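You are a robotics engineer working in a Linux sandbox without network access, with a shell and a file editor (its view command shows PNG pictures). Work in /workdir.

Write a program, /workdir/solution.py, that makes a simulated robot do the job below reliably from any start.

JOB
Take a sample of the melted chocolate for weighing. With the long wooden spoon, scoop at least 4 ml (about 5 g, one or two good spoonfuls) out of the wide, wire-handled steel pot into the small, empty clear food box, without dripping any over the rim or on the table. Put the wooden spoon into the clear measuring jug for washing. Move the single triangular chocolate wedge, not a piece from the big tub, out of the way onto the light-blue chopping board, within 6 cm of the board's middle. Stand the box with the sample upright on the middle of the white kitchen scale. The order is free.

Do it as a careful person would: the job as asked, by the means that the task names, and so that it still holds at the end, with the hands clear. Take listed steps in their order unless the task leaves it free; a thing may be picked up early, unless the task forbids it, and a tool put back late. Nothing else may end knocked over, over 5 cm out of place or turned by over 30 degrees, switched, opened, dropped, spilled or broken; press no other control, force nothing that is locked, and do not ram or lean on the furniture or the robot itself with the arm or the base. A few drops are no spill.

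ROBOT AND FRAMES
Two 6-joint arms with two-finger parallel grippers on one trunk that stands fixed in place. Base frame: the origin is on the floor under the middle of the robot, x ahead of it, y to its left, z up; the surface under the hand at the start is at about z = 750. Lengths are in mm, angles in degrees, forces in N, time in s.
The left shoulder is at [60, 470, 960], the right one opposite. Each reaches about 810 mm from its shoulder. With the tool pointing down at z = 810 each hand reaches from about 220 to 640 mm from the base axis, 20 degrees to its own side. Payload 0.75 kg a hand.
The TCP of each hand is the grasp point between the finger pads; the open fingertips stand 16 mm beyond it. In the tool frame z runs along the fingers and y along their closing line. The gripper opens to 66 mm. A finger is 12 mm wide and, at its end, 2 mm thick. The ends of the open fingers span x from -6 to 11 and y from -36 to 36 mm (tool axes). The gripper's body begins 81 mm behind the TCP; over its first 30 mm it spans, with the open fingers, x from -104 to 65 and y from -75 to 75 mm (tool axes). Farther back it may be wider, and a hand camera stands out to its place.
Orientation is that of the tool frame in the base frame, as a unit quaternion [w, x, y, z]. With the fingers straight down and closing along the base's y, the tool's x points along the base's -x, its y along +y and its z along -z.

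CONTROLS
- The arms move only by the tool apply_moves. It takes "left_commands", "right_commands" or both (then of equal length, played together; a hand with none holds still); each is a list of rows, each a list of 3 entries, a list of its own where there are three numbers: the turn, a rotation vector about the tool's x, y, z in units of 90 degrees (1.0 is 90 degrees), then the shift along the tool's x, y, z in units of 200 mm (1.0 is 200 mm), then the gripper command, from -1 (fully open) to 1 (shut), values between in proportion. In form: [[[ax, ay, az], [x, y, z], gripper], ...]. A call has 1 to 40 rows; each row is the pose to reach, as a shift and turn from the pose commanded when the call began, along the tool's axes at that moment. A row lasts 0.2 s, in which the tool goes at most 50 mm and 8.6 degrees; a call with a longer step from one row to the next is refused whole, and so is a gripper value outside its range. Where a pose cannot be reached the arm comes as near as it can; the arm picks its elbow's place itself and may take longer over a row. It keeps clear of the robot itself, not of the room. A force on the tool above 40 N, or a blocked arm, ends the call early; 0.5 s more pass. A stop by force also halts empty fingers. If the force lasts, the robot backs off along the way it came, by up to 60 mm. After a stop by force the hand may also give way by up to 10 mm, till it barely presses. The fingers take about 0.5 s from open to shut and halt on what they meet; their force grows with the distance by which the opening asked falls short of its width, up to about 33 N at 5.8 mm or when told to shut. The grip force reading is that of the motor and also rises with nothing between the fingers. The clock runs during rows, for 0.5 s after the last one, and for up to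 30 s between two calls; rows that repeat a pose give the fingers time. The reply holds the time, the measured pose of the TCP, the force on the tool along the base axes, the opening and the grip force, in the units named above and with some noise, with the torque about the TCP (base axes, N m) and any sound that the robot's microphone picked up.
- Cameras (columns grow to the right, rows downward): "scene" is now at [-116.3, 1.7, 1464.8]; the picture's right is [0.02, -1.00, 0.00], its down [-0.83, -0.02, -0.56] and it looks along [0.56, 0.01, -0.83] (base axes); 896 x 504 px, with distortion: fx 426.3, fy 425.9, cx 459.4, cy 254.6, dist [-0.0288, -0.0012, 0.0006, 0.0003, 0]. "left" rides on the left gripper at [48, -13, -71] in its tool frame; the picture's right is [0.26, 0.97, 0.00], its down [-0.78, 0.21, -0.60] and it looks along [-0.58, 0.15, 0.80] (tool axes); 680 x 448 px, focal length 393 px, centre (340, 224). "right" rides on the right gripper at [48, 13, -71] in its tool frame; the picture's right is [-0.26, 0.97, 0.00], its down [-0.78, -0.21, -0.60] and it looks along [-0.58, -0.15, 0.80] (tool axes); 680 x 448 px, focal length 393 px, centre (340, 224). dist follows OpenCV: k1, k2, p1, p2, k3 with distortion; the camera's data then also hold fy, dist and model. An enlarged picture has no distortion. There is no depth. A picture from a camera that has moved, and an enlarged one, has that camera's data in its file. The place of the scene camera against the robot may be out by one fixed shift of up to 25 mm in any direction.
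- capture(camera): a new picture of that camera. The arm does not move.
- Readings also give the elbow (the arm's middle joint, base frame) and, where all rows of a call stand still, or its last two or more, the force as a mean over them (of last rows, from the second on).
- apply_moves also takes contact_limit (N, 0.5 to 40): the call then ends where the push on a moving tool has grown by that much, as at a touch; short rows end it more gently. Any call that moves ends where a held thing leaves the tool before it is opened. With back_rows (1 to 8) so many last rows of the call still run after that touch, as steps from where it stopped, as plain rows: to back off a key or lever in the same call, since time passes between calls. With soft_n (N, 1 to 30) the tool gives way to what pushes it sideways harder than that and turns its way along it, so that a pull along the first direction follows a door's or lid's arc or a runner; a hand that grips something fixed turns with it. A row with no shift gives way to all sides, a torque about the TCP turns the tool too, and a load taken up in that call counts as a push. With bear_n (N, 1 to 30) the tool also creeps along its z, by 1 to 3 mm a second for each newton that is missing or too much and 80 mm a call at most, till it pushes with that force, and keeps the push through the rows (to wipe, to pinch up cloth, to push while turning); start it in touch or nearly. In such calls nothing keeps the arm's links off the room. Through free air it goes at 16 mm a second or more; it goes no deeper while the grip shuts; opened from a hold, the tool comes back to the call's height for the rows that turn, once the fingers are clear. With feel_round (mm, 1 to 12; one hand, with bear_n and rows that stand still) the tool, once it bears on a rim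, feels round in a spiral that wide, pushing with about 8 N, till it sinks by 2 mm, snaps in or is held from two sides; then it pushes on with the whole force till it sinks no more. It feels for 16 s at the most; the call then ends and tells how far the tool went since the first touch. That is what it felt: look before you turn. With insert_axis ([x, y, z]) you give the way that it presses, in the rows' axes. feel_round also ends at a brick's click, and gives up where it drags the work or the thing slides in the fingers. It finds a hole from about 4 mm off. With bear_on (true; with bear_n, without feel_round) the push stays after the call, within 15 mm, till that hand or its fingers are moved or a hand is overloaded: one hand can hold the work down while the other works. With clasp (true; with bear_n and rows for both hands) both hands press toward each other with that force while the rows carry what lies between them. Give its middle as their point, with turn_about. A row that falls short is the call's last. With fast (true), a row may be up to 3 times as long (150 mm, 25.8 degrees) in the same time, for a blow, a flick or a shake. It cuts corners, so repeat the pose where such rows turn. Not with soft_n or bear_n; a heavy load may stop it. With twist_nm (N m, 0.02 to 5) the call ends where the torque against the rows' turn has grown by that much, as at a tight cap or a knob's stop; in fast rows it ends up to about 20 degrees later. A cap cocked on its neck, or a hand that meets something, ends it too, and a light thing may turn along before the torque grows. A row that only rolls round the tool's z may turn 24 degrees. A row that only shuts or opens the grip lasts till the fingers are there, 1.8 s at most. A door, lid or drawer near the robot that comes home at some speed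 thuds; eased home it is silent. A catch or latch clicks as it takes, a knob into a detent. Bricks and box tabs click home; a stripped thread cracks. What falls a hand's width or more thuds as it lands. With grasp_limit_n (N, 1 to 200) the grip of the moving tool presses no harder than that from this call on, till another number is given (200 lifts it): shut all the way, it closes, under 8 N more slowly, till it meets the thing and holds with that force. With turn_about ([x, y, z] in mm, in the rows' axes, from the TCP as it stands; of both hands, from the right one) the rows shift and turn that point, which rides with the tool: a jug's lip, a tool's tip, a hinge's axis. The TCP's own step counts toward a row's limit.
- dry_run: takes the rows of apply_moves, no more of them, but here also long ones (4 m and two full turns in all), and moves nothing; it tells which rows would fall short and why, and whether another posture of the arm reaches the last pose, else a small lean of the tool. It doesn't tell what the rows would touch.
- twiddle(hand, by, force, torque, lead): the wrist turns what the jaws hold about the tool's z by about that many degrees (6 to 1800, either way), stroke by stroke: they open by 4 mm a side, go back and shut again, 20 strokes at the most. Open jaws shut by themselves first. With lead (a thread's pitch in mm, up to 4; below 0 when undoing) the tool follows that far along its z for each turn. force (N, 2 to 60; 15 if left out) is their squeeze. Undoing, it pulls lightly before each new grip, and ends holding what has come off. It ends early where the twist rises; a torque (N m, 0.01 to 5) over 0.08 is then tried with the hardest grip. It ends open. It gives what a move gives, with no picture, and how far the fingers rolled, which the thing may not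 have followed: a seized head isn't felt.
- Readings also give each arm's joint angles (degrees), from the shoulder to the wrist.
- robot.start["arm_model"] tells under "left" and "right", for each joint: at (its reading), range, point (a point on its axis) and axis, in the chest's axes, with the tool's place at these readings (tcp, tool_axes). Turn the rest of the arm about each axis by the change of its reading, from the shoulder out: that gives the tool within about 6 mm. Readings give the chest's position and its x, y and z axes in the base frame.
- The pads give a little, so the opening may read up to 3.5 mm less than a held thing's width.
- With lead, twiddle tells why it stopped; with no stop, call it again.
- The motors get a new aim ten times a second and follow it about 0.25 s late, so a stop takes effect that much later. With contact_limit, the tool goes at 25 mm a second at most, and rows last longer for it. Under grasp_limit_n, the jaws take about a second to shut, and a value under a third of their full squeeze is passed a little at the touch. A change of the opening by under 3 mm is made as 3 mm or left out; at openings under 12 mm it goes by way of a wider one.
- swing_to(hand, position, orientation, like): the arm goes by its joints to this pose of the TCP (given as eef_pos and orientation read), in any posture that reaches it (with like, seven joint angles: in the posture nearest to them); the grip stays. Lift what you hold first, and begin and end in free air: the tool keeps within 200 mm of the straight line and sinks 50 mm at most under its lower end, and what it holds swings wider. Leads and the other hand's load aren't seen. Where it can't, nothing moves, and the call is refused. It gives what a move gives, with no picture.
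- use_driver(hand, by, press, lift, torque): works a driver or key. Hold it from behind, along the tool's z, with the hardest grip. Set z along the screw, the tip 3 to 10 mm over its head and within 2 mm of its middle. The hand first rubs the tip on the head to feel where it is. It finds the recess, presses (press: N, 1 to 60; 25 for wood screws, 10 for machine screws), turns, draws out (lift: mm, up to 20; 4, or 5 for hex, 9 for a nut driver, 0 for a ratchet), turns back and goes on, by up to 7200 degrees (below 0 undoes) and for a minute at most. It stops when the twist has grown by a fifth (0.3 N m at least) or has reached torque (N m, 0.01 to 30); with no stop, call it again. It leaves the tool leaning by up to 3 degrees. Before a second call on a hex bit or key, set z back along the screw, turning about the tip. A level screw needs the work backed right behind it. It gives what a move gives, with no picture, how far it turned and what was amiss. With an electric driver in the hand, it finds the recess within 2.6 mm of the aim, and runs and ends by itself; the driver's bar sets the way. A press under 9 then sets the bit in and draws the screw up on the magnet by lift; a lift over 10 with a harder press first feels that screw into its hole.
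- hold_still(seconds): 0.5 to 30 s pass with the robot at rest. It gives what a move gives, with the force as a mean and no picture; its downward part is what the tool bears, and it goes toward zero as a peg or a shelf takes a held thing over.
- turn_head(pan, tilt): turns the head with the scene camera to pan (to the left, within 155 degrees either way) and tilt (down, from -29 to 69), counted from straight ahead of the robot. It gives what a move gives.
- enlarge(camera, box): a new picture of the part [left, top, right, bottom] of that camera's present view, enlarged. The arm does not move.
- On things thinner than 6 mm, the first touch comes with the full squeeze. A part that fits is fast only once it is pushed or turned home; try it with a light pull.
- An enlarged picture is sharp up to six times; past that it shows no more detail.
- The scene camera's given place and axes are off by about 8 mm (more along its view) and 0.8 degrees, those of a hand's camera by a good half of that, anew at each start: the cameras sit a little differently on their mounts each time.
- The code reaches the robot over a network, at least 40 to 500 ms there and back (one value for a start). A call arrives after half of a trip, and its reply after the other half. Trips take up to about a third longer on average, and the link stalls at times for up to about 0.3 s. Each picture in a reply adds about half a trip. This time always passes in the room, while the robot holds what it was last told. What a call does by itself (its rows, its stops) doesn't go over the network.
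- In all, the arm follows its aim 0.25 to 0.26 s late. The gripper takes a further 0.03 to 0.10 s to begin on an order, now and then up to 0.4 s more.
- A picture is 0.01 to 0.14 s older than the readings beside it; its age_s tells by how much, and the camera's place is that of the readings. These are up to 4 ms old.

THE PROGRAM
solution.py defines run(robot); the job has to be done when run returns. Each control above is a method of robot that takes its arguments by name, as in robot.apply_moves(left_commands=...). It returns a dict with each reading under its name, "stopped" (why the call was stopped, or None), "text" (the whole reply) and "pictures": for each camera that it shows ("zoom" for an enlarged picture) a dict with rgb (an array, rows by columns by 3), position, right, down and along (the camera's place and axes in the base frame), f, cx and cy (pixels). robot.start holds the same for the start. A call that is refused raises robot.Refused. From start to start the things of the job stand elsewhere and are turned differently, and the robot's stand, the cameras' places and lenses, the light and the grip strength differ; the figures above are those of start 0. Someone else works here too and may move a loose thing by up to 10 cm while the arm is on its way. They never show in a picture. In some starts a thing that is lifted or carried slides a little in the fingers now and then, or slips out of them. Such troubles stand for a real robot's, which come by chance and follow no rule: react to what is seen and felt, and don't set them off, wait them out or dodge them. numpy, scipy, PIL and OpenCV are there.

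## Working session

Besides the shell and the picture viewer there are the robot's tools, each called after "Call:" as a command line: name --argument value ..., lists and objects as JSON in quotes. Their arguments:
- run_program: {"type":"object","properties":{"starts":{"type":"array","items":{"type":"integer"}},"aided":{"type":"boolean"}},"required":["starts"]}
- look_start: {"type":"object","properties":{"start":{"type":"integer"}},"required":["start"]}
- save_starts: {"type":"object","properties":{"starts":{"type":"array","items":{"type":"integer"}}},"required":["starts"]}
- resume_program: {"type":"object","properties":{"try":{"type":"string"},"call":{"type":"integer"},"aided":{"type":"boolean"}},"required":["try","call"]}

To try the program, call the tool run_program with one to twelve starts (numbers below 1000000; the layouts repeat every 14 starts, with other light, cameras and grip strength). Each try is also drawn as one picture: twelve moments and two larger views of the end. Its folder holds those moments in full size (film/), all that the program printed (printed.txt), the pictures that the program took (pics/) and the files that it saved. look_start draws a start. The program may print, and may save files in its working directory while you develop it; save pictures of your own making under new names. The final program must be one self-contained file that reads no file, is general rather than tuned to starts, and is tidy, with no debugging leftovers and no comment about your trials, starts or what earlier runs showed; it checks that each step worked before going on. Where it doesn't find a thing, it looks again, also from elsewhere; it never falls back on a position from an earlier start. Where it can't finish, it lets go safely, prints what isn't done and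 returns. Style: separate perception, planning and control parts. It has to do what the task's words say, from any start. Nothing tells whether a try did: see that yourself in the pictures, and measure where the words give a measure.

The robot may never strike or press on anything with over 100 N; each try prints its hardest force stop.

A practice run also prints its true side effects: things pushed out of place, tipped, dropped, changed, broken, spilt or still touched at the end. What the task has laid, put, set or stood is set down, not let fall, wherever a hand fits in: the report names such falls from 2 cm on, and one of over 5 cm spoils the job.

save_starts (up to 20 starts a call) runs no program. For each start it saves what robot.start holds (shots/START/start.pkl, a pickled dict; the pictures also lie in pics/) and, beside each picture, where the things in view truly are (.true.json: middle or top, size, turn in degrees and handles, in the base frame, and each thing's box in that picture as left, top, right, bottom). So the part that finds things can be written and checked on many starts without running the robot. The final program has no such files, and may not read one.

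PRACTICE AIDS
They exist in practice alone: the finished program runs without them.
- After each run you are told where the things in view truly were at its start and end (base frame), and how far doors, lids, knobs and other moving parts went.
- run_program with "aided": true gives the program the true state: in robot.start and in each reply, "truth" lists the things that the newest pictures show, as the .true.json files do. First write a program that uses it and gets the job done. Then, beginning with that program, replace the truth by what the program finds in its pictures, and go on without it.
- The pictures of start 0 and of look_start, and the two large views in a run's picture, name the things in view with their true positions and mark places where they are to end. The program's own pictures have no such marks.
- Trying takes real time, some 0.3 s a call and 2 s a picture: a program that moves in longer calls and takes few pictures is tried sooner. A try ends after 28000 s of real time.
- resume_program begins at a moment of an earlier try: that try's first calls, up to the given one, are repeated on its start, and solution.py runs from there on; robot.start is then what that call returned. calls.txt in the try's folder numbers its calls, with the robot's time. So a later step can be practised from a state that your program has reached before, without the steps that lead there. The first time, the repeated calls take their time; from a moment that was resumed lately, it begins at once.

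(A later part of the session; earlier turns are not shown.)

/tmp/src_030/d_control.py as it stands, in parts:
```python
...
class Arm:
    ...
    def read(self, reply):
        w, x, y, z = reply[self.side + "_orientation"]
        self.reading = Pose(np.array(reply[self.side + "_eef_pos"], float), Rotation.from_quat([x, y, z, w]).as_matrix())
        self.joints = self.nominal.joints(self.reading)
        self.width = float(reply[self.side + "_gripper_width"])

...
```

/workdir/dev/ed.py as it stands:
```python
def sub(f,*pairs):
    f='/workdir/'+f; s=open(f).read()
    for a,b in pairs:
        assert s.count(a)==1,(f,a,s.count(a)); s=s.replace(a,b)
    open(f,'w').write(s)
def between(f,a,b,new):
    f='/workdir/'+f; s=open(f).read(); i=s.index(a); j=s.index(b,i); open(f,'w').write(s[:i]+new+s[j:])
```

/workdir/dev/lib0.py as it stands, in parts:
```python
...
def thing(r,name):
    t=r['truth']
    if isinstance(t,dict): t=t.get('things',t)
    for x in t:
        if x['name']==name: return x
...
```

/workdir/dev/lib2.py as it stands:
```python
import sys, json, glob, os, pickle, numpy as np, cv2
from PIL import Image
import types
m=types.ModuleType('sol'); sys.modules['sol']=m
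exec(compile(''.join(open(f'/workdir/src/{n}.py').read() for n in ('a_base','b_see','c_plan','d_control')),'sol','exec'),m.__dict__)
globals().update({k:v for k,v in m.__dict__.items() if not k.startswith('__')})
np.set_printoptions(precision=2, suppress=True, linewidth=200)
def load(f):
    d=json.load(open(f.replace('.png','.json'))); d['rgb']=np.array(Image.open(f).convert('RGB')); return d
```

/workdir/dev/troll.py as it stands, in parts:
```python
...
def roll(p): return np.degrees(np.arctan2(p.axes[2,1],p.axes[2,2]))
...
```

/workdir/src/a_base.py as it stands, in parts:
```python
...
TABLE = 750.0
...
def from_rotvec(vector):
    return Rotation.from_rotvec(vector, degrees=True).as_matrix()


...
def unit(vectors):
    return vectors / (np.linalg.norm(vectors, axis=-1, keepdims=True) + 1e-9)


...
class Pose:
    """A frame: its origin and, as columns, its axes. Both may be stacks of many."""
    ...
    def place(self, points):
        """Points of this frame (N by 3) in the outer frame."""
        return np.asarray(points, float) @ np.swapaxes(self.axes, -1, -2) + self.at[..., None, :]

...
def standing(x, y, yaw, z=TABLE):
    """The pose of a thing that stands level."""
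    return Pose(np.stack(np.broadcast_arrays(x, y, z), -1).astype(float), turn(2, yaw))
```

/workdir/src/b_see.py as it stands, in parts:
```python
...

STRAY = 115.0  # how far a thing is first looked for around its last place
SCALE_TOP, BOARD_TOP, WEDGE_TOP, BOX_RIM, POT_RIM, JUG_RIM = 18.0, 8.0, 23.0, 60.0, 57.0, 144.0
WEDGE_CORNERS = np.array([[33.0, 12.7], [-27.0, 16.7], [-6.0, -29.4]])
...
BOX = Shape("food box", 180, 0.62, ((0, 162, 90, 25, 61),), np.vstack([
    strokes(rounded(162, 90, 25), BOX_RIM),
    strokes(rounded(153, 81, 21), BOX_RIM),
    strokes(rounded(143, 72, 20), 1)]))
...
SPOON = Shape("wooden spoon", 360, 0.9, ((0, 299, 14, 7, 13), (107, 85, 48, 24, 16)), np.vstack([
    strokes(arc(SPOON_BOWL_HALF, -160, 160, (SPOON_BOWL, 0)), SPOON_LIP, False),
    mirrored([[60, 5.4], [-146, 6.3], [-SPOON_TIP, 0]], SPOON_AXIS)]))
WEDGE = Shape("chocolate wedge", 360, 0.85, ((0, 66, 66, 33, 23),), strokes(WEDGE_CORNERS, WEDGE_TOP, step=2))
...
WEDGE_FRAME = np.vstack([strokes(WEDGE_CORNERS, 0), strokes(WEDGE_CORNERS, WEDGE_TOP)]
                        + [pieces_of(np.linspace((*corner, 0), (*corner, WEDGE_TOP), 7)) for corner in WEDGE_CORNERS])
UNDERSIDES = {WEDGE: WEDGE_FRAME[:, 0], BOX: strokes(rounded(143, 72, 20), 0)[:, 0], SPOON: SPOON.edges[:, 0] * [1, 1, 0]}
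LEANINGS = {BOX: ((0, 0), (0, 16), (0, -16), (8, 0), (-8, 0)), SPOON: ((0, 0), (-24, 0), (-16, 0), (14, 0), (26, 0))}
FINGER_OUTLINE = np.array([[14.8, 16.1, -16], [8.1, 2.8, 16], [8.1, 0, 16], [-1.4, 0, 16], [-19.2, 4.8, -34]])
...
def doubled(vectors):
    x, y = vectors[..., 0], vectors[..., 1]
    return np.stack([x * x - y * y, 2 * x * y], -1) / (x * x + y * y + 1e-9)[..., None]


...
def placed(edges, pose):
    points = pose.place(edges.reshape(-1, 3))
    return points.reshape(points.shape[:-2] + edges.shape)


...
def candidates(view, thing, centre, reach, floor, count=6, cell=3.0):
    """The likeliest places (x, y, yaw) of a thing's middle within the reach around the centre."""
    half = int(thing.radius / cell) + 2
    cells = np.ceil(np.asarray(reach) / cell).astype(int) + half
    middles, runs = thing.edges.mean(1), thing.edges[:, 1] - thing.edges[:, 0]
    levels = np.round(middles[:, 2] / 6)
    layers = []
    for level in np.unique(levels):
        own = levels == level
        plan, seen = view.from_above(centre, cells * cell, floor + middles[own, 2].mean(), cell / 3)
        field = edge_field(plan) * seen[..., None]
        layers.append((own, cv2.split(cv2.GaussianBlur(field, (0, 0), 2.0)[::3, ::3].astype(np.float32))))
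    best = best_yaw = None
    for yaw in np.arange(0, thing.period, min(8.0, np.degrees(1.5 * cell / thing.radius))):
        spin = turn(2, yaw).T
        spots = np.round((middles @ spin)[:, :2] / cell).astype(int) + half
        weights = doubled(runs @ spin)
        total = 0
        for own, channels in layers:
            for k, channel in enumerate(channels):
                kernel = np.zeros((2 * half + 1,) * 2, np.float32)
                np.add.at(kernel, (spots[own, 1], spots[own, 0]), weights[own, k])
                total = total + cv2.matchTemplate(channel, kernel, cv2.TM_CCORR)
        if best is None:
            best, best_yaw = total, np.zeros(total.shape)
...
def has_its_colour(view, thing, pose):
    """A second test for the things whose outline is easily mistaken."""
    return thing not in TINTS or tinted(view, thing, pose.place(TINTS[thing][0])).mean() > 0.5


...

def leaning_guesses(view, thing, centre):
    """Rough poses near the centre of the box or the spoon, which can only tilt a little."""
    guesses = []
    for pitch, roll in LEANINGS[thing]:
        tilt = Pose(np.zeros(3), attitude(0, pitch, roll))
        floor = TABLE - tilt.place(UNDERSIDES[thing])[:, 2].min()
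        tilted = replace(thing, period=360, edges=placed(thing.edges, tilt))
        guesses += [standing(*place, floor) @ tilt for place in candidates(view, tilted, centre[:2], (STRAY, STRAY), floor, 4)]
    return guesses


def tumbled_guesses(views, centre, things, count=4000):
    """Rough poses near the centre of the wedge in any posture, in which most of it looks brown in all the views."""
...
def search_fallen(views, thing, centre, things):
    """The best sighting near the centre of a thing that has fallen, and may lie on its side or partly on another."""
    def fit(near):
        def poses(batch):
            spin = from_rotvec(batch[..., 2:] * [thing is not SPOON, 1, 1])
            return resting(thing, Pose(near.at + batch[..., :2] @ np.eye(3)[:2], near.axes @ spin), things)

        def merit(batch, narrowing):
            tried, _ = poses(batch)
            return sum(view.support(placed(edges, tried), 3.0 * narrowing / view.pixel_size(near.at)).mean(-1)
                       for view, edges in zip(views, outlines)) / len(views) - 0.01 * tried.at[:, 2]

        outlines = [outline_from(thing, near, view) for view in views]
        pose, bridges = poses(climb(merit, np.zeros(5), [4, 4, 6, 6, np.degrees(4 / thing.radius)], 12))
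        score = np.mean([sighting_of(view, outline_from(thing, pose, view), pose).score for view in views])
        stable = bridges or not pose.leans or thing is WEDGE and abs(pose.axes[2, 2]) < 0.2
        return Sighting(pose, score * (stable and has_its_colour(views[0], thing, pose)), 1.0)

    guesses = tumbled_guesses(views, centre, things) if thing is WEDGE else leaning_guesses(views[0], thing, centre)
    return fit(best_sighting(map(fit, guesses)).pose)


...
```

```bash
cd /workdir; cat /tmp/t.py; cat dev/tlean.py; cat dev/drops.py; cat dev/onlywedge.py; cat build.sh; ls runs/03[01]*/fallen* 
```

```text
exec(open('/workdir/dev/tlean.py').read().split("def draw")[0])
def draw(v,thing,s,col,im):
    e=placed(outline_from(thing,s.pose,v),s.pose)
    for a,b in v.project(e.reshape(-1,3)).reshape(-1,2,2): cv2.line(im,tuple((a*16).astype(int).tolist()),tuple((b*16).astype(int).tolist()),col,1,cv2.LINE_AA,4)
ims=[]
for run,wide,n,c,tr in (('030_start43',('008','010'),'038',(540,230),'24'),('031_start35',None,'042',(500,260),94),('031_start30',None,'041',(530,240),20),('031_start38',None,'041',(520,240),93),('031_start43',None,'040',(560,240),14)):
    run='/workdir/runs/'+run; z=sorted(os.path.basename(f)[:3] for f in glob.glob(run+'/pics/*zoom.png'))
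    fix,things=setting(run,(z[0],z[2])); v=View(load(f'{run}/pics/{n}_zoom.png'),fix); t0=time.time()
    s=search_fallen([v],WEDGE,np.array([*c,780.]),things); print(tr,f'{s.score:.2f}',s.pose.point(0,0,11),round(s.pose.yaw),round(np.degrees(np.arccos(s.pose.axes[2,2]))),time.time()-t0)
    im=v.rgb.astype(np.uint8).copy(); draw(v,WEDGE,s,(0,255,0),im); p=np.array([*c,765.]); q=v.project(p).astype(int); r=int(60/v.pixel_size(p))
    ims.append(cv2.resize(cv2.copyMakeBorder(im,600,600,600,600,0)[q[1]+600-r:q[1]+600+r,q[0]+600-r:q[0]+600+r],(380,380),interpolation=cv2.INTER_CUBIC))
Image.fromarray(np.hstack(ims)).save('/tmp/m.png')
exec(open('/workdir/dev/lib2.py').read()); import time
def setting(run,wide):
    """things found in the wide pictures of a run"""
    vs=[View(load(f'{run}/pics/{w}_zoom.png')) for w in wide]; things={}
    s=search(vs[0],SCALE,(450,200),(260,220),{},slack=12.); fix=LEVEL.moved(UP*(TABLE-s.pose.at[2]))
    vs=[View(load(f'{run}/pics/{w}_zoom.png'),fix) for w in wide]
    for th,k in ((SCALE,0),(BOARD,0),(BOX,0),(POT,1)):
        s=search(vs[k],th,((450,200),(430,-200))[k],(260,230),things)
        if s.score>th.least_score: things[th]=s.pose
    return fix,things
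def draw(v,thing,s,col,im):
    e=placed(outline_from(thing,s.pose.inverse().point(*v.camera.at)),s.pose)
    for a,b in v.project(e.reshape(-1,3)).reshape(-1,2,2): cv2.line(im,tuple((a*16).astype(int).tolist()),tuple((b*16).astype(int).tolist()),col,1,cv2.LINE_AA,4)
def test(v,thing,centre,reach,things,half=70):
    t0=time.time(); f=search(v,thing,np.array(centre,float),reach,things); t1=time.time(); s=search_leaning(v,thing,np.array(centre,float),reach,without(things,thing)); t2=time.time()
    print(thing.name,f'flat {f.score:.2f}',f.pose.at.round(),f'{t1-t0:.1f}s | lean {s.score:.2f}',s.pose.at.round(),f'yaw {s.pose.yaw:.0f} tilt {np.degrees(np.arccos(s.pose.axes[2,2])):.0f} mid',s.pose.point(0,0,{WEDGE:11,BOX:30,SPOON:8}[thing]).round(),f'{t2-t1:.1f}s',flush=True)
    im=v.rgb.astype(np.uint8).copy()
    if f.score: draw(v,thing,f,(255,0,0),im)
    if s.score: draw(v,thing,s,(0,255,0),im)
    c=v.project(np.array([*centre[:2],765.])).astype(int); r=int(half/v.pixel_size(np.array([*centre[:2],765.])))
    im=cv2.copyMakeBorder(im,600,600,600,600,0)[c[1]+600-r:c[1]+600+r,c[0]+600-r:c[0]+600+r]
    return cv2.resize(im,(450,450),interpolation=cv2.INTER_CUBIC)
if __name__=='__main__':
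    run='/workdir/runs/030_start43'; fix,things=setting(run,('008','010')); print({t.name:p.at for t,p in things.items()},fix.at)
    ims=[]
    for n,reach in (('034_zoom',(115,115)),('038_zoom',(115,115)),('039_zoom',(200,200))):
        ims.append(test(View(load(f'{run}/pics/{n}.png'),fix),WEDGE,(550,220),reach,things))
    ims.append(test(View(load(f'{run}/pics/039_zoom.png'),fix),WEDGE,(600,420),(115,115),things,150))
    Image.fromarray(np.hstack(ims)).save('/tmp/m.png')

# ==== practice only: lets things fall at awkward places ====
_rng = np.random.default_rng(int(_tm.time())); _left = {WEDGE: 4, BOX: 0, SPOON: 0}
_fol = Arm.follow
def _follow(s, tools):
    th = s.held
    if th and _left[th] and len(tools) > 3:
        things = _J[0].scene.things; ok = []
        for k, t in enumerate(tools):
            p = t @ s.in_hand; f = floors_under(p.place(UNDERSIDES[th] * [0.9, 0.9, 1]), things); c = floor_under(p.at, things)
            if th is SPOON: good = p.point(SPOON_TIP, 0, 0)[2] < TABLE + _DROP_Z and _J[0].sampler.wood > 1
            else: good = (f > c).mean() > 0.05 and np.linalg.norm((tools[0].at - tools[-1].at)[:2]) > 30
            if good: ok.append(k)
        if ok:
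            k = int(_rng.choice(ok)); _left[th] -= 1; _fol(s, tools[:k + 1]); s.opening = min(66, s.width + 25); s.send([s.aim] * 3); s.opening = 66
            s.send([s.aim] * 3); s.send([s.aim]); _say('DROPPED', th.name); raise Trouble('dropped')
    _fol(s, tools)
Arm.follow = _follow; _DROP_Z = _rng.uniform(40, 100)
_sl = search_fallen
def search_fallen(vs, th, c, things):
    r = _sl(vs, th, c, things); P = lambda p: (p.at, p.axes)
    _say('fallen', th.name, round(r.score, 2), r.pose.point(0, 0, {WEDGE: 11, BOX: 30, SPOON: 8}[th]), round(r.pose.yaw), 'tilt', round(np.degrees(np.arccos(r.pose.axes[2, 2]))), _tr(th.name))
    _pk.dump(dict(thing=th.name, centre=c, things={t.name: P(p) for t, p in things.items()}, truth=_L.truth.get(th.name), views=[dict(rgb=v.rgb.astype(np.uint8), cam=P(v.camera), focal=v.focal, centre=v.centre, clear=np.packbits(v.clear > 0.5)) for v in vs]), open(f'fallen_{_L.n:03d}.pkl', 'wb'))
    return r

def _run(robot):
    job = Job(robot); job.attempt(job.scene.survey); p = job.porter
    for k in range(2):
        if not job.achieve(p.wedge_is_placed, p.move_wedge, 4): break
        _say('PLACED')
        if not _left[WEDGE] or k: break
        sc = job.scene; real = sc.place; sc.place = lambda t: real(SCALE).moved([30, 0, 10]) if t is BOARD else real(t)
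        n = _left[WEDGE]; _left[WEDGE] = 0; globals()['BOARD_TOP'] = 18.0; job.attempt(p.move_wedge); globals()['BOARD_TOP'] = 8.0; sc.place = real; _left[WEDGE] = n
    job.free_hand(p)
#!/bin/bash
cd /workdir; cat src/a_base.py src/b_see.py src/c_plan.py src/d_control.py src/e_job.py > solution.py
for h in "$@"; do cat dev/$h.py >> solution.py; done
python3 -m py_compile solution.pyls: cannot access 'runs/03[01]*/fallen*': No such file or directory
```

```bash
cd /workdir; export OMP_NUM_THREADS=1; cat dev/lib2.py | head -30; cat > /tmp/e.py <<'EOF'
exec(open('/workdir/dev/ed.py').read())
between('src/b_see.py','def leaning_guesses','def search_fallen','''def leaning_guesses(view, thing, centre, count):
    """Rough poses near the centre of a thing that does not lie flat."""
    guesses = []
    for tilt in LEANINGS[thing]:
        tilt = Pose(np.zeros(3), from_rotvec([*tilt, 0]))
        floor = TABLE + BOARD_TOP * (thing is WEDGE) - tilt.place(UNDERSIDES[thing])[:, 2].min()
        tilted = replace(thing, period=360, edges=placed(WEDGE_FRAME if thing is WEDGE else thing.edges, tilt))
        guesses += [standing(*place, floor) @ tilt for place in candidates(view, tilted, centre[:2], (BOUNCE, BOUNCE), floor, count)]
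    return [guess for guess in guesses if has_its_colour(view, thing, guess)]


''')
sub('src/b_see.py',
("LEANINGS = {BOX: ((0, 0), (0, 16), (0, -16), (8, 0), (-8, 0)), SPOON: ((0, 0), (-24, 0), (-16, 0), (14, 0), (26, 0))}",
"""WEDGE_SIDES = np.roll(WEDGE_CORNERS, -1, axis=0) - WEDGE_CORNERS
# The tilts in which a fallen thing may come to rest, as turns about its x and y.
LEANINGS = {BOX: ((0, 0), (16, 0), (-16, 0), (0, 8), (0, -8)), SPOON: ((0, 0), (0, -24), (0, -16), (0, 14), (0, 26)),
            WEDGE: np.vstack([angle * unit(WEDGE_SIDES) for angle in (-22, 22, 45, 90)])}"""),
("STRAY = 115.0  # how far a thing is first looked for around its last place","STRAY, BOUNCE = 115.0, 80.0  # how far a thing is first looked for around its last place, and around where it fell"),
("    guesses = tumbled_guesses(views, centre, things) if thing is WEDGE else leaning_guesses(views[0], thing, centre)\n",
 "    guesses = [guess for view in views for guess in leaning_guesses(view, thing, centre, 4 // len(views))]\n"),
("abs(pose.axes[2, 2]) < 0.2","abs(pose.axes[2, 2]) < 0.3"))
EOF
python3 /tmp/e.py; ./build.sh; python3 /tmp/t.py
```

```text
import sys, json, glob, os, pickle, numpy as np, cv2
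from PIL import Image
import types
m=types.ModuleType('sol'); sys.modules['sol']=m
exec(compile(''.join(open(f'/workdir/src/{n}.py').read() for n in ('a_base','b_see','c_plan','d_control')),'sol','exec'),m.__dict__)
globals().update({k:v for k,v in m.__dict__.items() if not k.startswith('__')})
np.set_printoptions(precision=2, suppress=True, linewidth=200)
def load(f):
    d=json.load(open(f.replace('.png','.json'))); d['rgb']=np.array(Image.open(f).convert('RGB')); return d
24 0.82 [546.82 221.21 766.75] 27 24 2.780599355697632
94 0.00 [506.49 257.65 770.46] 117 19 1.9702281951904297
20 0.90 [535.33 240.32 766.04] 106 17 2.1267919540405273
93 0.55 [506.42 221.55 771.03] -133 10 1.8537569046020508
14 0.77 [571.74 239.92 767.  ] -129 10 2.1592319011688232
```

View /tmp/m.png

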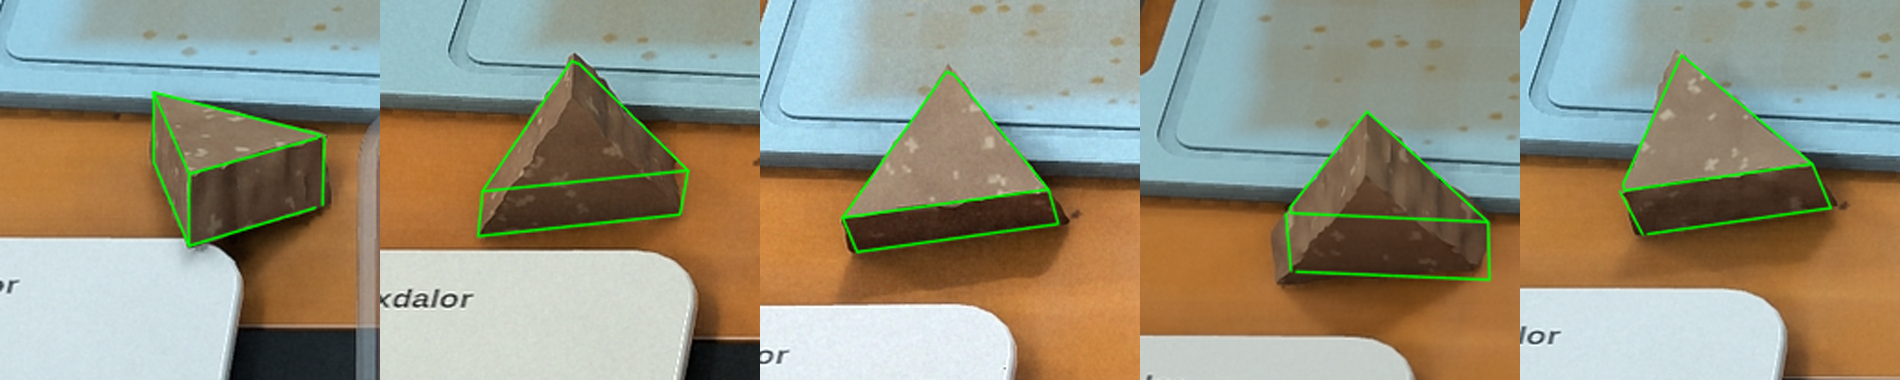

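```bash
cd /workdir; export OMP_NUM_THREADS=1; cat > /tmp/e.py <<'EOF'
exec(open('/workdir/dev/ed.py').read())
sub('src/b_see.py',
("    levels = np.round(middles[:, 2] / 6)\n","    levels = np.round(middles[:, 2] / 6)\n    slant = (view.camera.at - [*centre, floor]) / (view.camera.at[2] - floor)\n"),
("weights = doubled(runs @ spin)","weights = doubled(runs @ spin - runs[:, 2:] * slant)"))
EOF
python3 /tmp/e.py; ./build.sh; python3 /tmp/t.py
```

```text
24 0.82 [546.82 221.21 766.75] 27 24 2.279047966003418
94 0.85 [509.88 258.94 767.69] 101 78 2.0888662338256836
20 0.90 [535.33 240.32 766.04] 106 17 2.011584520339966
93 0.75 [508.47 224.56 769.8 ] 82 80 1.9551434516906738
14 0.67 [565.78 243.   771.42] 124 21 2.114708423614502
```

View /tmp/m.png

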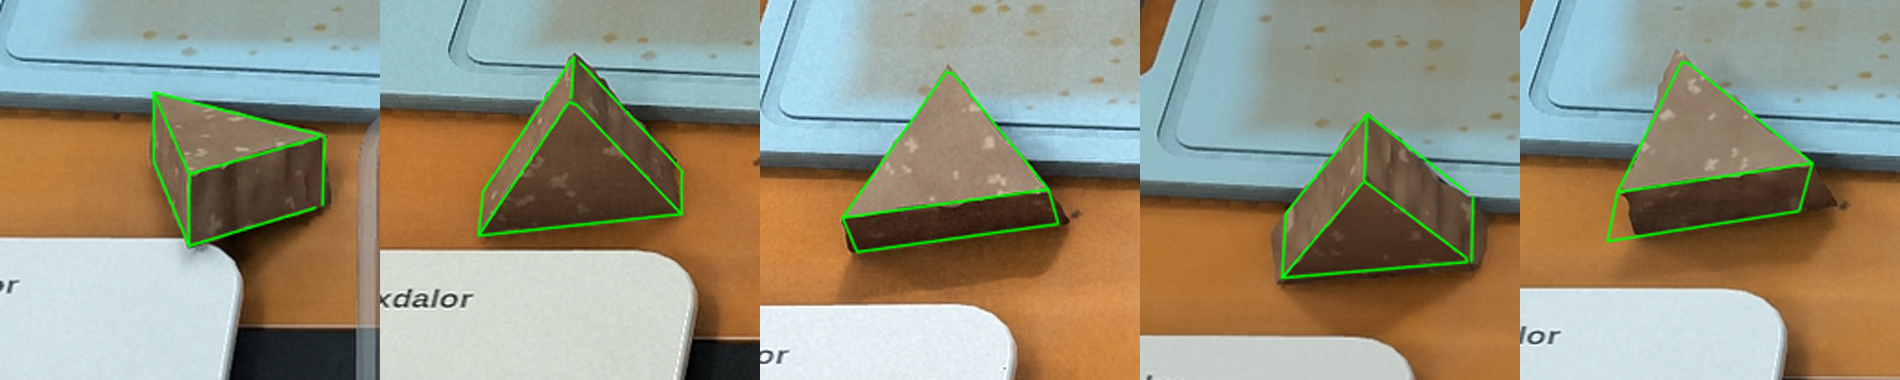

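```bash
cd /workdir; export OMP_NUM_THREADS=1; sed -i 's/_left = {WEDGE: 4, BOX: 0, SPOON: 0}/_left = {WEDGE: 2, BOX: 0, SPOON: 0}/' dev/drops.py; cat dev/hook.py; ./build.sh hook drops onlywedge
```

```text
# ==== development hook ====
import sys, pickle as _pk, time as _tm, traceback as _tb
np.set_printoptions(precision=1, suppress=True, linewidth=220)
class _Log:
    def __init__(s, robot): s._r = robot; s.start = robot.start; s.Refused = robot.Refused; s.truth = {}; s.t = 0; s.n = 0; s.pics = []; s._note(robot.start)
    def _note(s, r):
        for t in r.get('truth', []) or []: s.truth[t['name'] + ('' if 'centre' in t else '_top')] = t
        if 'time_s' in r: s.t = r['time_s']
        s.pics = (s.pics + list((r.get('pictures') or {}).values()))[-2:]
        for l in r.get('text', '').split('\n'):
            if 'sound' in l or 'heard' in l or 'short' in l: _say('   >>', l[:200], log=s)
    def __getattr__(s, k):
        f = getattr(s._r, k)
        def g(**kw):
            r = f(**kw); s.n += 1; s._note(r); _REC.append((k, kw, _slim(r)))
            sd = 'left' if 'left_commands' in kw or kw.get('hand') == 'left' else 'right'
            if 'time_s' in r: open('log.txt', 'a').write(f"{s.n} {s.t} {k} {sd} rows {len(kw.get(sd + '_commands', []))} {({a: b for a, b in kw.items() if 'commands' not in a and a not in ('position', 'orientation', 'like', 'hand')})} p {r[sd + '_eef_pos']} F {r[sd + '_force']} w {r[sd + '_gripper_width']} {r[sd + '_finger_force']} {r['stopped'] or ''} | {' '.join(l for l in r['text'].splitlines() if not l.startswith(('left', 'right', 'chest', 'head', 'time', 'truth')))[:260]}\n")
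            return r
        return g
_L = None; _REC = []; _J = []; _S = []
def _slim(r): return dict(r, pictures={c: {a: b for a, b in p.items() if a != 'rgb'} for c, p in (r.get('pictures') or {}).items()})
def _wrap(cls, name, after, before=None):
    f = getattr(cls, name)
    def g(s, *a, **k):
        b = before(s, *a, **k) if before else None
        r = f(s, *a, **k); after(s, b if before else r, *a, **k); return r
    setattr(cls, name, g)
def _wrapf(name, after):
    f = globals()[name]
    def g(*a, **k):
        r = f(*a, **k); after(r, *a, **k); return r
    globals()[name] = g
def _say(*a, log=None): l = log or _L; print(f'[{l.n} {l.t:.0f}s]', *a, file=open('say.txt', 'a'))
def _tr(name): t = _L.truth.get(name, {}); return (t.get('centre'), t.get('yaw'), t.get('tilt')) if t else ''
_wrap(Job, '__init__', lambda s, r, *a: _J.append(s))
_wrapf('camera_error', lambda r, *a, **k: _S.append(round(r[1], 2)))
_wrapf('held_spoon', lambda r, *a, **k: _S.extend(f'{x.score:.2f}/{x.seen:.1f}' for x in r))
_wrapf('mount_error', lambda r, v, w: _say('mount', round(r[1], 2), r[0].point(*v.camera.at) - v.camera.at))
_wrapf('spoonful_area', lambda r, *a: _say('SPOONFUL', r))
_wrapf('puddle_area', lambda r, *a: _say('PUDDLE', r))
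_wrapf('leaning_spoon_score', lambda r, *a: _say('LEANING', round(r, 2)))
_wrap(Scene, 'align', lambda s, r, arm, thing, *a: _say('align', arm.side, thing.name, _S[-2:], 'tool-read', arm.tool.at - arm.reading.at, to_rotvec(arm.tool.axes @ arm.reading.axes.T)))
_wrap(Scene, 'find', lambda s, r, th, *a, **k: _say('find', th.name, r.at, round(r.yaw), _tr(th.name)))
_wrap(Eyes, 'set_up_side', lambda s, r, *a, **k: _say('side', _S[-2:]))
_wrap(Arm, 'touch_down', lambda s, r, *a: _say('touch', s.side, s.reading.at, 'tool', s.tool.at))
_wrap(Handler, 'take', lambda s, r, th, *a, **k: _say('took', th.name, 'w', s.arm.width, 'q', s.arm.joints.round(), 'tool in thing', s.arm.in_hand.inverse().at, 'z', s.arm.in_hand.inverse().axes[:, 2].round(2).tolist(), _tr(th.name)))
def _true_pot():
    t = _L.truth['melting pot']; return t['centre'] + turn(2, t['yaw']) @ [0, 37, 0]
def _look(s, b, vessel, *a, **k):
    exp, n = b; now = s.spoon(); tip = lambda p: p.point(SPOON_TIP, 0, 6); rel = attitude(now.yaw).T @ (tip(now) - s.things[vessel].at)
    extra = ''
    if 'wooden spoon' in _L.truth:
        t = _L.truth['wooden spoon']; off = (s.things[POT].at - _true_pot()) * [1, 1, 0]
        extra = f"err {now.point(0, 0, 8) - off - t['centre']} true tilt {t['tilt']}"
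    _say('look', vessel.name[-3:], *_S[n:], 'surprise', tip(now) - tip(exp), 'tip', rel, f'pitch {now.pitch:.1f} tilt {np.degrees(np.arccos(now.axes[2, 2])):.0f}', extra, 'hold', s.arm.belief.state[9:].round())
_wrap(Sampler, 'look_at_spoon', _look, lambda s, *a: (s.spoon(), len(_S)))
_wrap(Handler, 'set_down', lambda s, b, t: _say('set down', t.at, 'was', b), lambda s, t: _tr(s.arm.held.name))
_rec = Job.recover
def _recover(s): _say('TROUBLE', repr(sys.exc_info()[1]), [f.name for f in _tb.extract_tb(sys.exc_info()[2]) if f.name not in ('g', '<lambda>', 'attempt', 'step')], {k[-5:]: _tr(k) for k in ('wooden spoon', 'chocolate wedge', 'food box', 'measuring jug', 'melting pot')}); _rec(s)
Job.recover = _recover
_run = run
def run(robot):
    global _L
    _L = _Log(robot); t0 = _tm.time()
    try: _run(_L)
    except Exception: _tb.print_exc()
    try:
        sc = _J[0].scene; sc.table_views(); sc.eyes.area(sc.things[SCALE].at, (125, 100), 60)
    finally:
        _pk.dump((_slim(robot.start), _REC), open('calls.pkl', 'wb'))
        _say('end', f'{_tm.time() - t0:.0f}s real')
```

Call:
run_program --starts '[43,38,30,35,32,33]' --aided true

```text
start 43: the program ran to its end; ended at 218 s after 104 calls; force stops 0; side effects: none; picture: runs/032_start43/film.png
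truly, at the start (base frame, mm): wooden spoon middle [420.0, -180.0, 758.0], turned 0.0 degrees; melting pot middle [529.0, -50.0, 784.0], turned 90.0 degrees; food box middle [461.0, 125.0, 780.0], turned -174.0 degrees; measuring jug middle [475.0, -280.0, 822.0], turned 0.0 degrees; chocolate wedge middle [431.0, 293.0, 779.0], turned -90.0 degrees; chopping board top [657.0, 213.0, 758.0], turned -93.0 degrees; kitchen scale pan top [428.0, 300.0, 768.0], turned -90.0 degrees; kitchen scale tare button middle [324.0, 245.0, 769.0], slid to -0.0 (shut 0.0, open 2.0); kitchen scale middle [410.0, 300.0, 759.0], turned -90.0 degrees
truly, at the end (base frame, mm): wooden spoon middle [420.0, -180.0, 758.0], turned 0.0 degrees; melting pot middle [529.0, -50.0, 784.0], turned 90.0 degrees; food box middle [461.0, 125.0, 780.0], turned -174.0 degrees; measuring jug middle [475.0, -280.0, 822.0], turned 0.0 degrees; chocolate wedge middle [507.0, 243.0, 779.0], turned -137.0 degrees; chopping board top [657.0, 213.0, 758.0], turned -93.0 degrees; kitchen scale pan top [406.0, 270.0, 768.0], turned -63.0 degrees; kitchen scale middle [390.0, 262.0, 759.0], turned -63.0 degrees; kitchen scale tare button middle [338.0, 174.0, 769.0], slid to -0.0 (shut 0.0, open 2.0)
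truly, parts that move: kitchen scale tare button slides from 0 (shut) to 2 (open) mm: -0 at the start, -0 to -0 on the way, -0 at the end; gas knob turns from 0 (shut) to 170 (open) degrees: 0 at the start, 0 to 0 on the way, 0 at the end; cartridge lever slides from 0 (shut) to 34 (open) mm: 34 at the start, 34 to 34 on the way, 34 at the end
Trouble: the left arm was stopped: stopped in row 13 (left hand): the held thing left the tool; the commanded pose is now the measured one
Trouble: the chocolate wedge is not in the left hand
Trouble: dropped
Trouble: the chocolate wedge has been moved

start 38: the program ran to its end; ended at 164 s after 86 calls; force stops 0; side effects: none; picture: runs/032_start38/film.png
truly, at the start (base frame, mm): wooden spoon middle [370.0, -180.0, 758.0], turned 0.0 degrees; melting pot middle [473.0, -38.0, 785.0], turned -102.0 degrees; food box middle [324.0, 119.0, 780.0], turned 175.0 degrees; measuring jug middle [457.0, -293.0, 822.0], turned -5.0 degrees; chocolate wedge middle [381.0, 293.0, 779.0], turned -90.0 degrees; chopping board top [607.0, 213.0, 758.0], turned -93.0 degrees; kitchen scale pan top [378.0, 300.0, 768.0], turned -90.0 degrees; kitchen scale tare button middle [274.0, 245.0, 769.0], slid to -0.0 (shut 0.0, open 2.0); kitchen scale middle [360.0, 300.0, 759.0], turned -90.0 degrees; chopping board middle [608.0, 225.0, 754.0], turned -93.0 degrees; gas knob middle [669.0, 193.0, 798.0], turned to 0.0 degrees (shut 0.0, open 170.0)
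truly, at the end (base frame, mm): wooden spoon middle [370.0, -180.0, 758.0], turned 0.0 degrees; melting pot middle [473.0, -38.0, 785.0], turned -102.0 degrees; food box middle [324.0, 119.0, 780.0], turned 175.0 degrees; measuring jug middle [457.0, -293.0, 822.0], turned -5.0 degrees; chocolate wedge middle [603.0, 221.0, 769.0], turned -15.0 degrees; chopping board top [607.0, 213.0, 758.0], turned -93.0 degrees; kitchen scale pan top [378.0, 301.0, 768.0], turned -90.0 degrees; kitchen scale middle [360.0, 301.0, 759.0], turned -90.0 degrees; kitchen scale tare button middle [274.0, 245.0, 769.0], slid to -0.0 (shut 0.0, open 2.0); filled mould middle [589.0, 525.0, 753.0], turned 2.0 degrees
truly, parts that move: kitchen scale tare button slides from 0 (shut) to 2 (open) mm: -0 at the start, -0 to -0 on the way, -0 at the end; gas knob turns from 0 (shut) to 170 (open) degrees: 0 at the start, 0 to 0 on the way, 0 at the end; cartridge lever slides from 0 (shut) to 34 (open) mm: 34 at the start, 34 to 34 on the way, 34 at the end; cartridge cover turns from 0 (shut) to 100 (open) degrees: -0 at the start, -0 to -0 on the way, -0 at the end
Trouble: dropped
Trouble: dropped

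start 30: the program ran to its end; ended at 238 s after 99 calls; force stops 0; side effects: none; picture: runs/032_start30/film.png
truly, at the start (base frame, mm): wooden spoon middle [370.0, -180.0, 758.0], turned 0.0 degrees; melting pot middle [479.0, -50.0, 784.0], turned 90.0 degrees; food box middle [306.0, 94.0, 780.0], turned 2.0 degrees; measuring jug middle [425.0, -280.0, 822.0], turned 0.0 degrees; chocolate wedge middle [381.0, 293.0, 779.0], turned -90.0 degrees; chopping board top [607.0, 213.0, 758.0], turned -93.0 degrees; kitchen scale pan top [378.0, 300.0, 768.0], turned -90.0 degrees; kitchen scale tare button middle [274.0, 245.0, 769.0], slid to -0.0 (shut 0.0, open 2.0); kitchen scale middle [360.0, 300.0, 759.0], turned -90.0 degrees; chopping board middle [608.0, 225.0, 754.0], turned -93.0 degrees
truly, at the end (base frame, mm): wooden spoon middle [370.0, -180.0, 758.0], turned 0.0 degrees; melting pot middle [479.0, -50.0, 784.0], turned 90.0 degrees; food box middle [306.0, 94.0, 780.0], turned 2.0 degrees; measuring jug middle [425.0, -280.0, 822.0], turned 0.0 degrees; chocolate wedge middle [604.0, 225.0, 769.0], turned 44.0 degrees; chopping board top [607.0, 213.0, 758.0], turned -93.0 degrees; kitchen scale pan top [378.0, 300.0, 768.0], turned -90.0 degrees; kitchen scale middle [360.0, 300.0, 759.0], turned -90.0 degrees; kitchen scale tare button middle [274.0, 245.0, 769.0], slid to -0.0 (shut 0.0, open 2.0); filled mould middle [589.0, 525.0, 753.0], turned 2.0 degrees
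truly, parts that move: kitchen scale tare button slides from 0 (shut) to 2 (open) mm: -0 at the start, -0 to -0 on the way, -0 at the end; gas knob turns from 0 (shut) to 170 (open) degrees: 0 at the start, 0 to 0 on the way, 0 at the end; cartridge lever slides from 0 (shut) to 34 (open) mm: 34 at the start, 34 to 34 on the way, 34 at the end; cartridge cover turns from 0 (shut) to 100 (open) degrees: -0 at the start, -0 to -0 on the way, -0 at the end
Trouble: dropped
Trouble: the chocolate wedge is not to be seen
Trouble: dropped

start 35: the program ran to its end; ended at 272 s after 97 calls; force stops 0; side effects: none; picture: runs/032_start35/film.png
truly, at the start (base frame, mm): wooden spoon middle [292.0, -181.0, 758.0], turned -88.0 degrees; melting pot middle [479.0, -50.0, 784.0], turned 90.0 degrees; food box middle [384.0, 112.0, 780.0], turned 165.0 degrees; measuring jug middle [425.0, -280.0, 822.0], turned 0.0 degrees; chocolate wedge middle [381.0, 293.0, 779.0], turned -90.0 degrees; chopping board top [607.0, 213.0, 758.0], turned -93.0 degrees; kitchen scale pan top [378.0, 300.0, 768.0], turned -90.0 degrees; kitchen scale tare button middle [274.0, 245.0, 769.0], slid to -0.0 (shut 0.0, open 2.0); kitchen scale middle [360.0, 300.0, 759.0], turned -90.0 degrees; chopping board middle [608.0, 225.0, 754.0], turned -93.0 degrees
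truly, at the end (base frame, mm): wooden spoon middle [292.0, -181.0, 758.0], turned -88.0 degrees; melting pot middle [479.0, -50.0, 784.0], turned 90.0 degrees; food box middle [384.0, 112.0, 780.0], turned 165.0 degrees; measuring jug middle [425.0, -280.0, 822.0], turned 0.0 degrees; chocolate wedge middle [502.0, 249.0, 760.0], turned -90.0 degrees; chopping board top [607.0, 213.0, 758.0], turned -93.0 degrees; kitchen scale pan top [378.0, 300.0, 768.0], turned -90.0 degrees; kitchen scale middle [360.0, 300.0, 759.0], turned -90.0 degrees; kitchen scale tare button middle [274.0, 245.0, 769.0], slid to -0.0 (shut 0.0, open 2.0); filled mould middle [589.0, 525.0, 753.0], turned 2.0 degrees
truly, parts that move: kitchen scale tare button slides from 0 (shut) to 2 (open) mm: -0 at the start, -0 to -0 on the way, -0 at the end; gas knob turns from 0 (shut) to 170 (open) degrees: 0 at the start, 0 to 0 on the way, 0 at the end; cartridge lever slides from 0 (shut) to 34 (open) mm: 34 at the start, 34 to 34 on the way, 34 at the end
Trouble: dropped
Trouble: the chocolate wedge is not to be seen
Trouble: the chocolate wedge is not to be seen
Trouble: the chocolate wedge is not to be seen
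Trouble: the chocolate wedge is not to be seen

start 32: the program ran to its end; ended at 272 s after 119 calls; force stops 0; side effects: none; picture: runs/032_start32/film.png
truly, at the start (base frame, mm): wooden spoon middle [370.0, -180.0, 758.0], turned 0.0 degrees; melting pot middle [479.0, -50.0, 784.0], turned 90.0 degrees; food box middle [330.0, 105.0, 780.0], turned 165.0 degrees; measuring jug middle [425.0, -280.0, 822.0], turned 0.0 degrees; chocolate wedge middle [381.0, 293.0, 779.0], turned -90.0 degrees; chopping board top [607.0, 213.0, 758.0], turned -93.0 degrees; kitchen scale pan top [378.0, 300.0, 768.0], turned -90.0 degrees; kitchen scale tare button middle [274.0, 245.0, 769.0], slid to -0.0 (shut 0.0, open 2.0); kitchen scale middle [360.0, 300.0, 759.0], turned -90.0 degrees
truly, at the end (base frame, mm): wooden spoon middle [370.0, -180.0, 758.0], turned 0.0 degrees; melting pot middle [479.0, -50.0, 784.0], turned 90.0 degrees; food box middle [330.0, 105.0, 780.0], turned 165.0 degrees; measuring jug middle [425.0, -280.0, 822.0], turned 0.0 degrees; chocolate wedge middle [597.0, 215.0, 768.0], turned -33.0 degrees; chopping board top [607.0, 213.0, 758.0], turned -93.0 degrees; kitchen scale pan top [378.0, 300.0, 768.0], turned -90.0 degrees; kitchen scale middle [360.0, 300.0, 759.0], turned -90.0 degrees; kitchen scale tare button middle [274.0, 245.0, 769.0], slid to -0.0 (shut 0.0, open 2.0); filled mould middle [589.0, 525.0, 753.0], turned 2.0 degrees
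truly, parts that move: kitchen scale tare button slides from 0 (shut) to 2 (open) mm: -0 at the start, -0 to -0 on the way, -0 at the end; gas knob turns from 0 (shut) to 170 (open) degrees: 0 at the start, 0 to 0 on the way, 0 at the end; cartridge lever slides from 0 (shut) to 34 (open) mm: 34 at the start, 34 to 34 on the way, 34 at the end; cartridge cover turns from 0 (shut) to 100 (open) degrees: -0 at the start, -0 to -0 on the way, -0 at the end
Trouble: dropped
Trouble: dropped
Trouble: the chocolate wedge is not to be seen
Trouble: the chocolate wedge is not to be seen

start 33: the program ran to its end; ended at 202 s after 86 calls; force stops 0; side effects: none; picture: runs/032_start33/film.png
truly, at the start (base frame, mm): wooden spoon middle [431.0, -148.0, 758.0], turned 0.0 degrees; melting pot middle [435.0, -27.0, 784.0], turned -96.0 degrees; food box middle [380.0, 120.0, 780.0], turned 0.0 degrees; measuring jug middle [416.0, -288.0, 822.0], turned -177.0 degrees; chocolate wedge middle [381.0, 293.0, 779.0], turned -90.0 degrees; chopping board top [607.0, 213.0, 758.0], turned -93.0 degrees; kitchen scale pan top [378.0, 300.0, 768.0], turned -90.0 degrees; kitchen scale tare button middle [274.0, 245.0, 769.0], slid to -0.0 (shut 0.0, open 2.0); kitchen scale middle [360.0, 300.0, 759.0], turned -90.0 degrees
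truly, at the end (base frame, mm): wooden spoon middle [431.0, -148.0, 758.0], turned 0.0 degrees; melting pot middle [435.0, -27.0, 784.0], turned -96.0 degrees; food box middle [380.0, 120.0, 780.0], turned 0.0 degrees; measuring jug middle [416.0, -288.0, 822.0], turned -177.0 degrees; chocolate wedge middle [503.0, 255.0, 760.0], turned -87.0 degrees; chopping board top [607.0, 213.0, 758.0], turned -93.0 degrees; kitchen scale pan top [378.0, 300.0, 768.0], turned -90.0 degrees; kitchen scale middle [360.0, 300.0, 759.0], turned -90.0 degrees; kitchen scale tare button middle [274.0, 245.0, 769.0], slid to -0.0 (shut 0.0, open 2.0); filled mould middle [589.0, 525.0, 753.0], turned 2.0 degrees
truly, parts that move: kitchen scale tare button slides from 0 (shut) to 2 (open) mm: -0 at the start, -0 to -0 on the way, -0 at the end; gas knob turns from 0 (shut) to 170 (open) degrees: 0 at the start, 0 to 0 on the way, 0 at the end; cartridge lever slides from 0 (shut) to 34 (open) mm: 34 at the start, 34 to 34 on the way, 34 at the end
Trouble: dropped
Trouble: the chocolate wedge is not to be seen
Trouble: the chocolate wedge is not to be seen
Trouble: the chocolate wedge is not to be seen
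```

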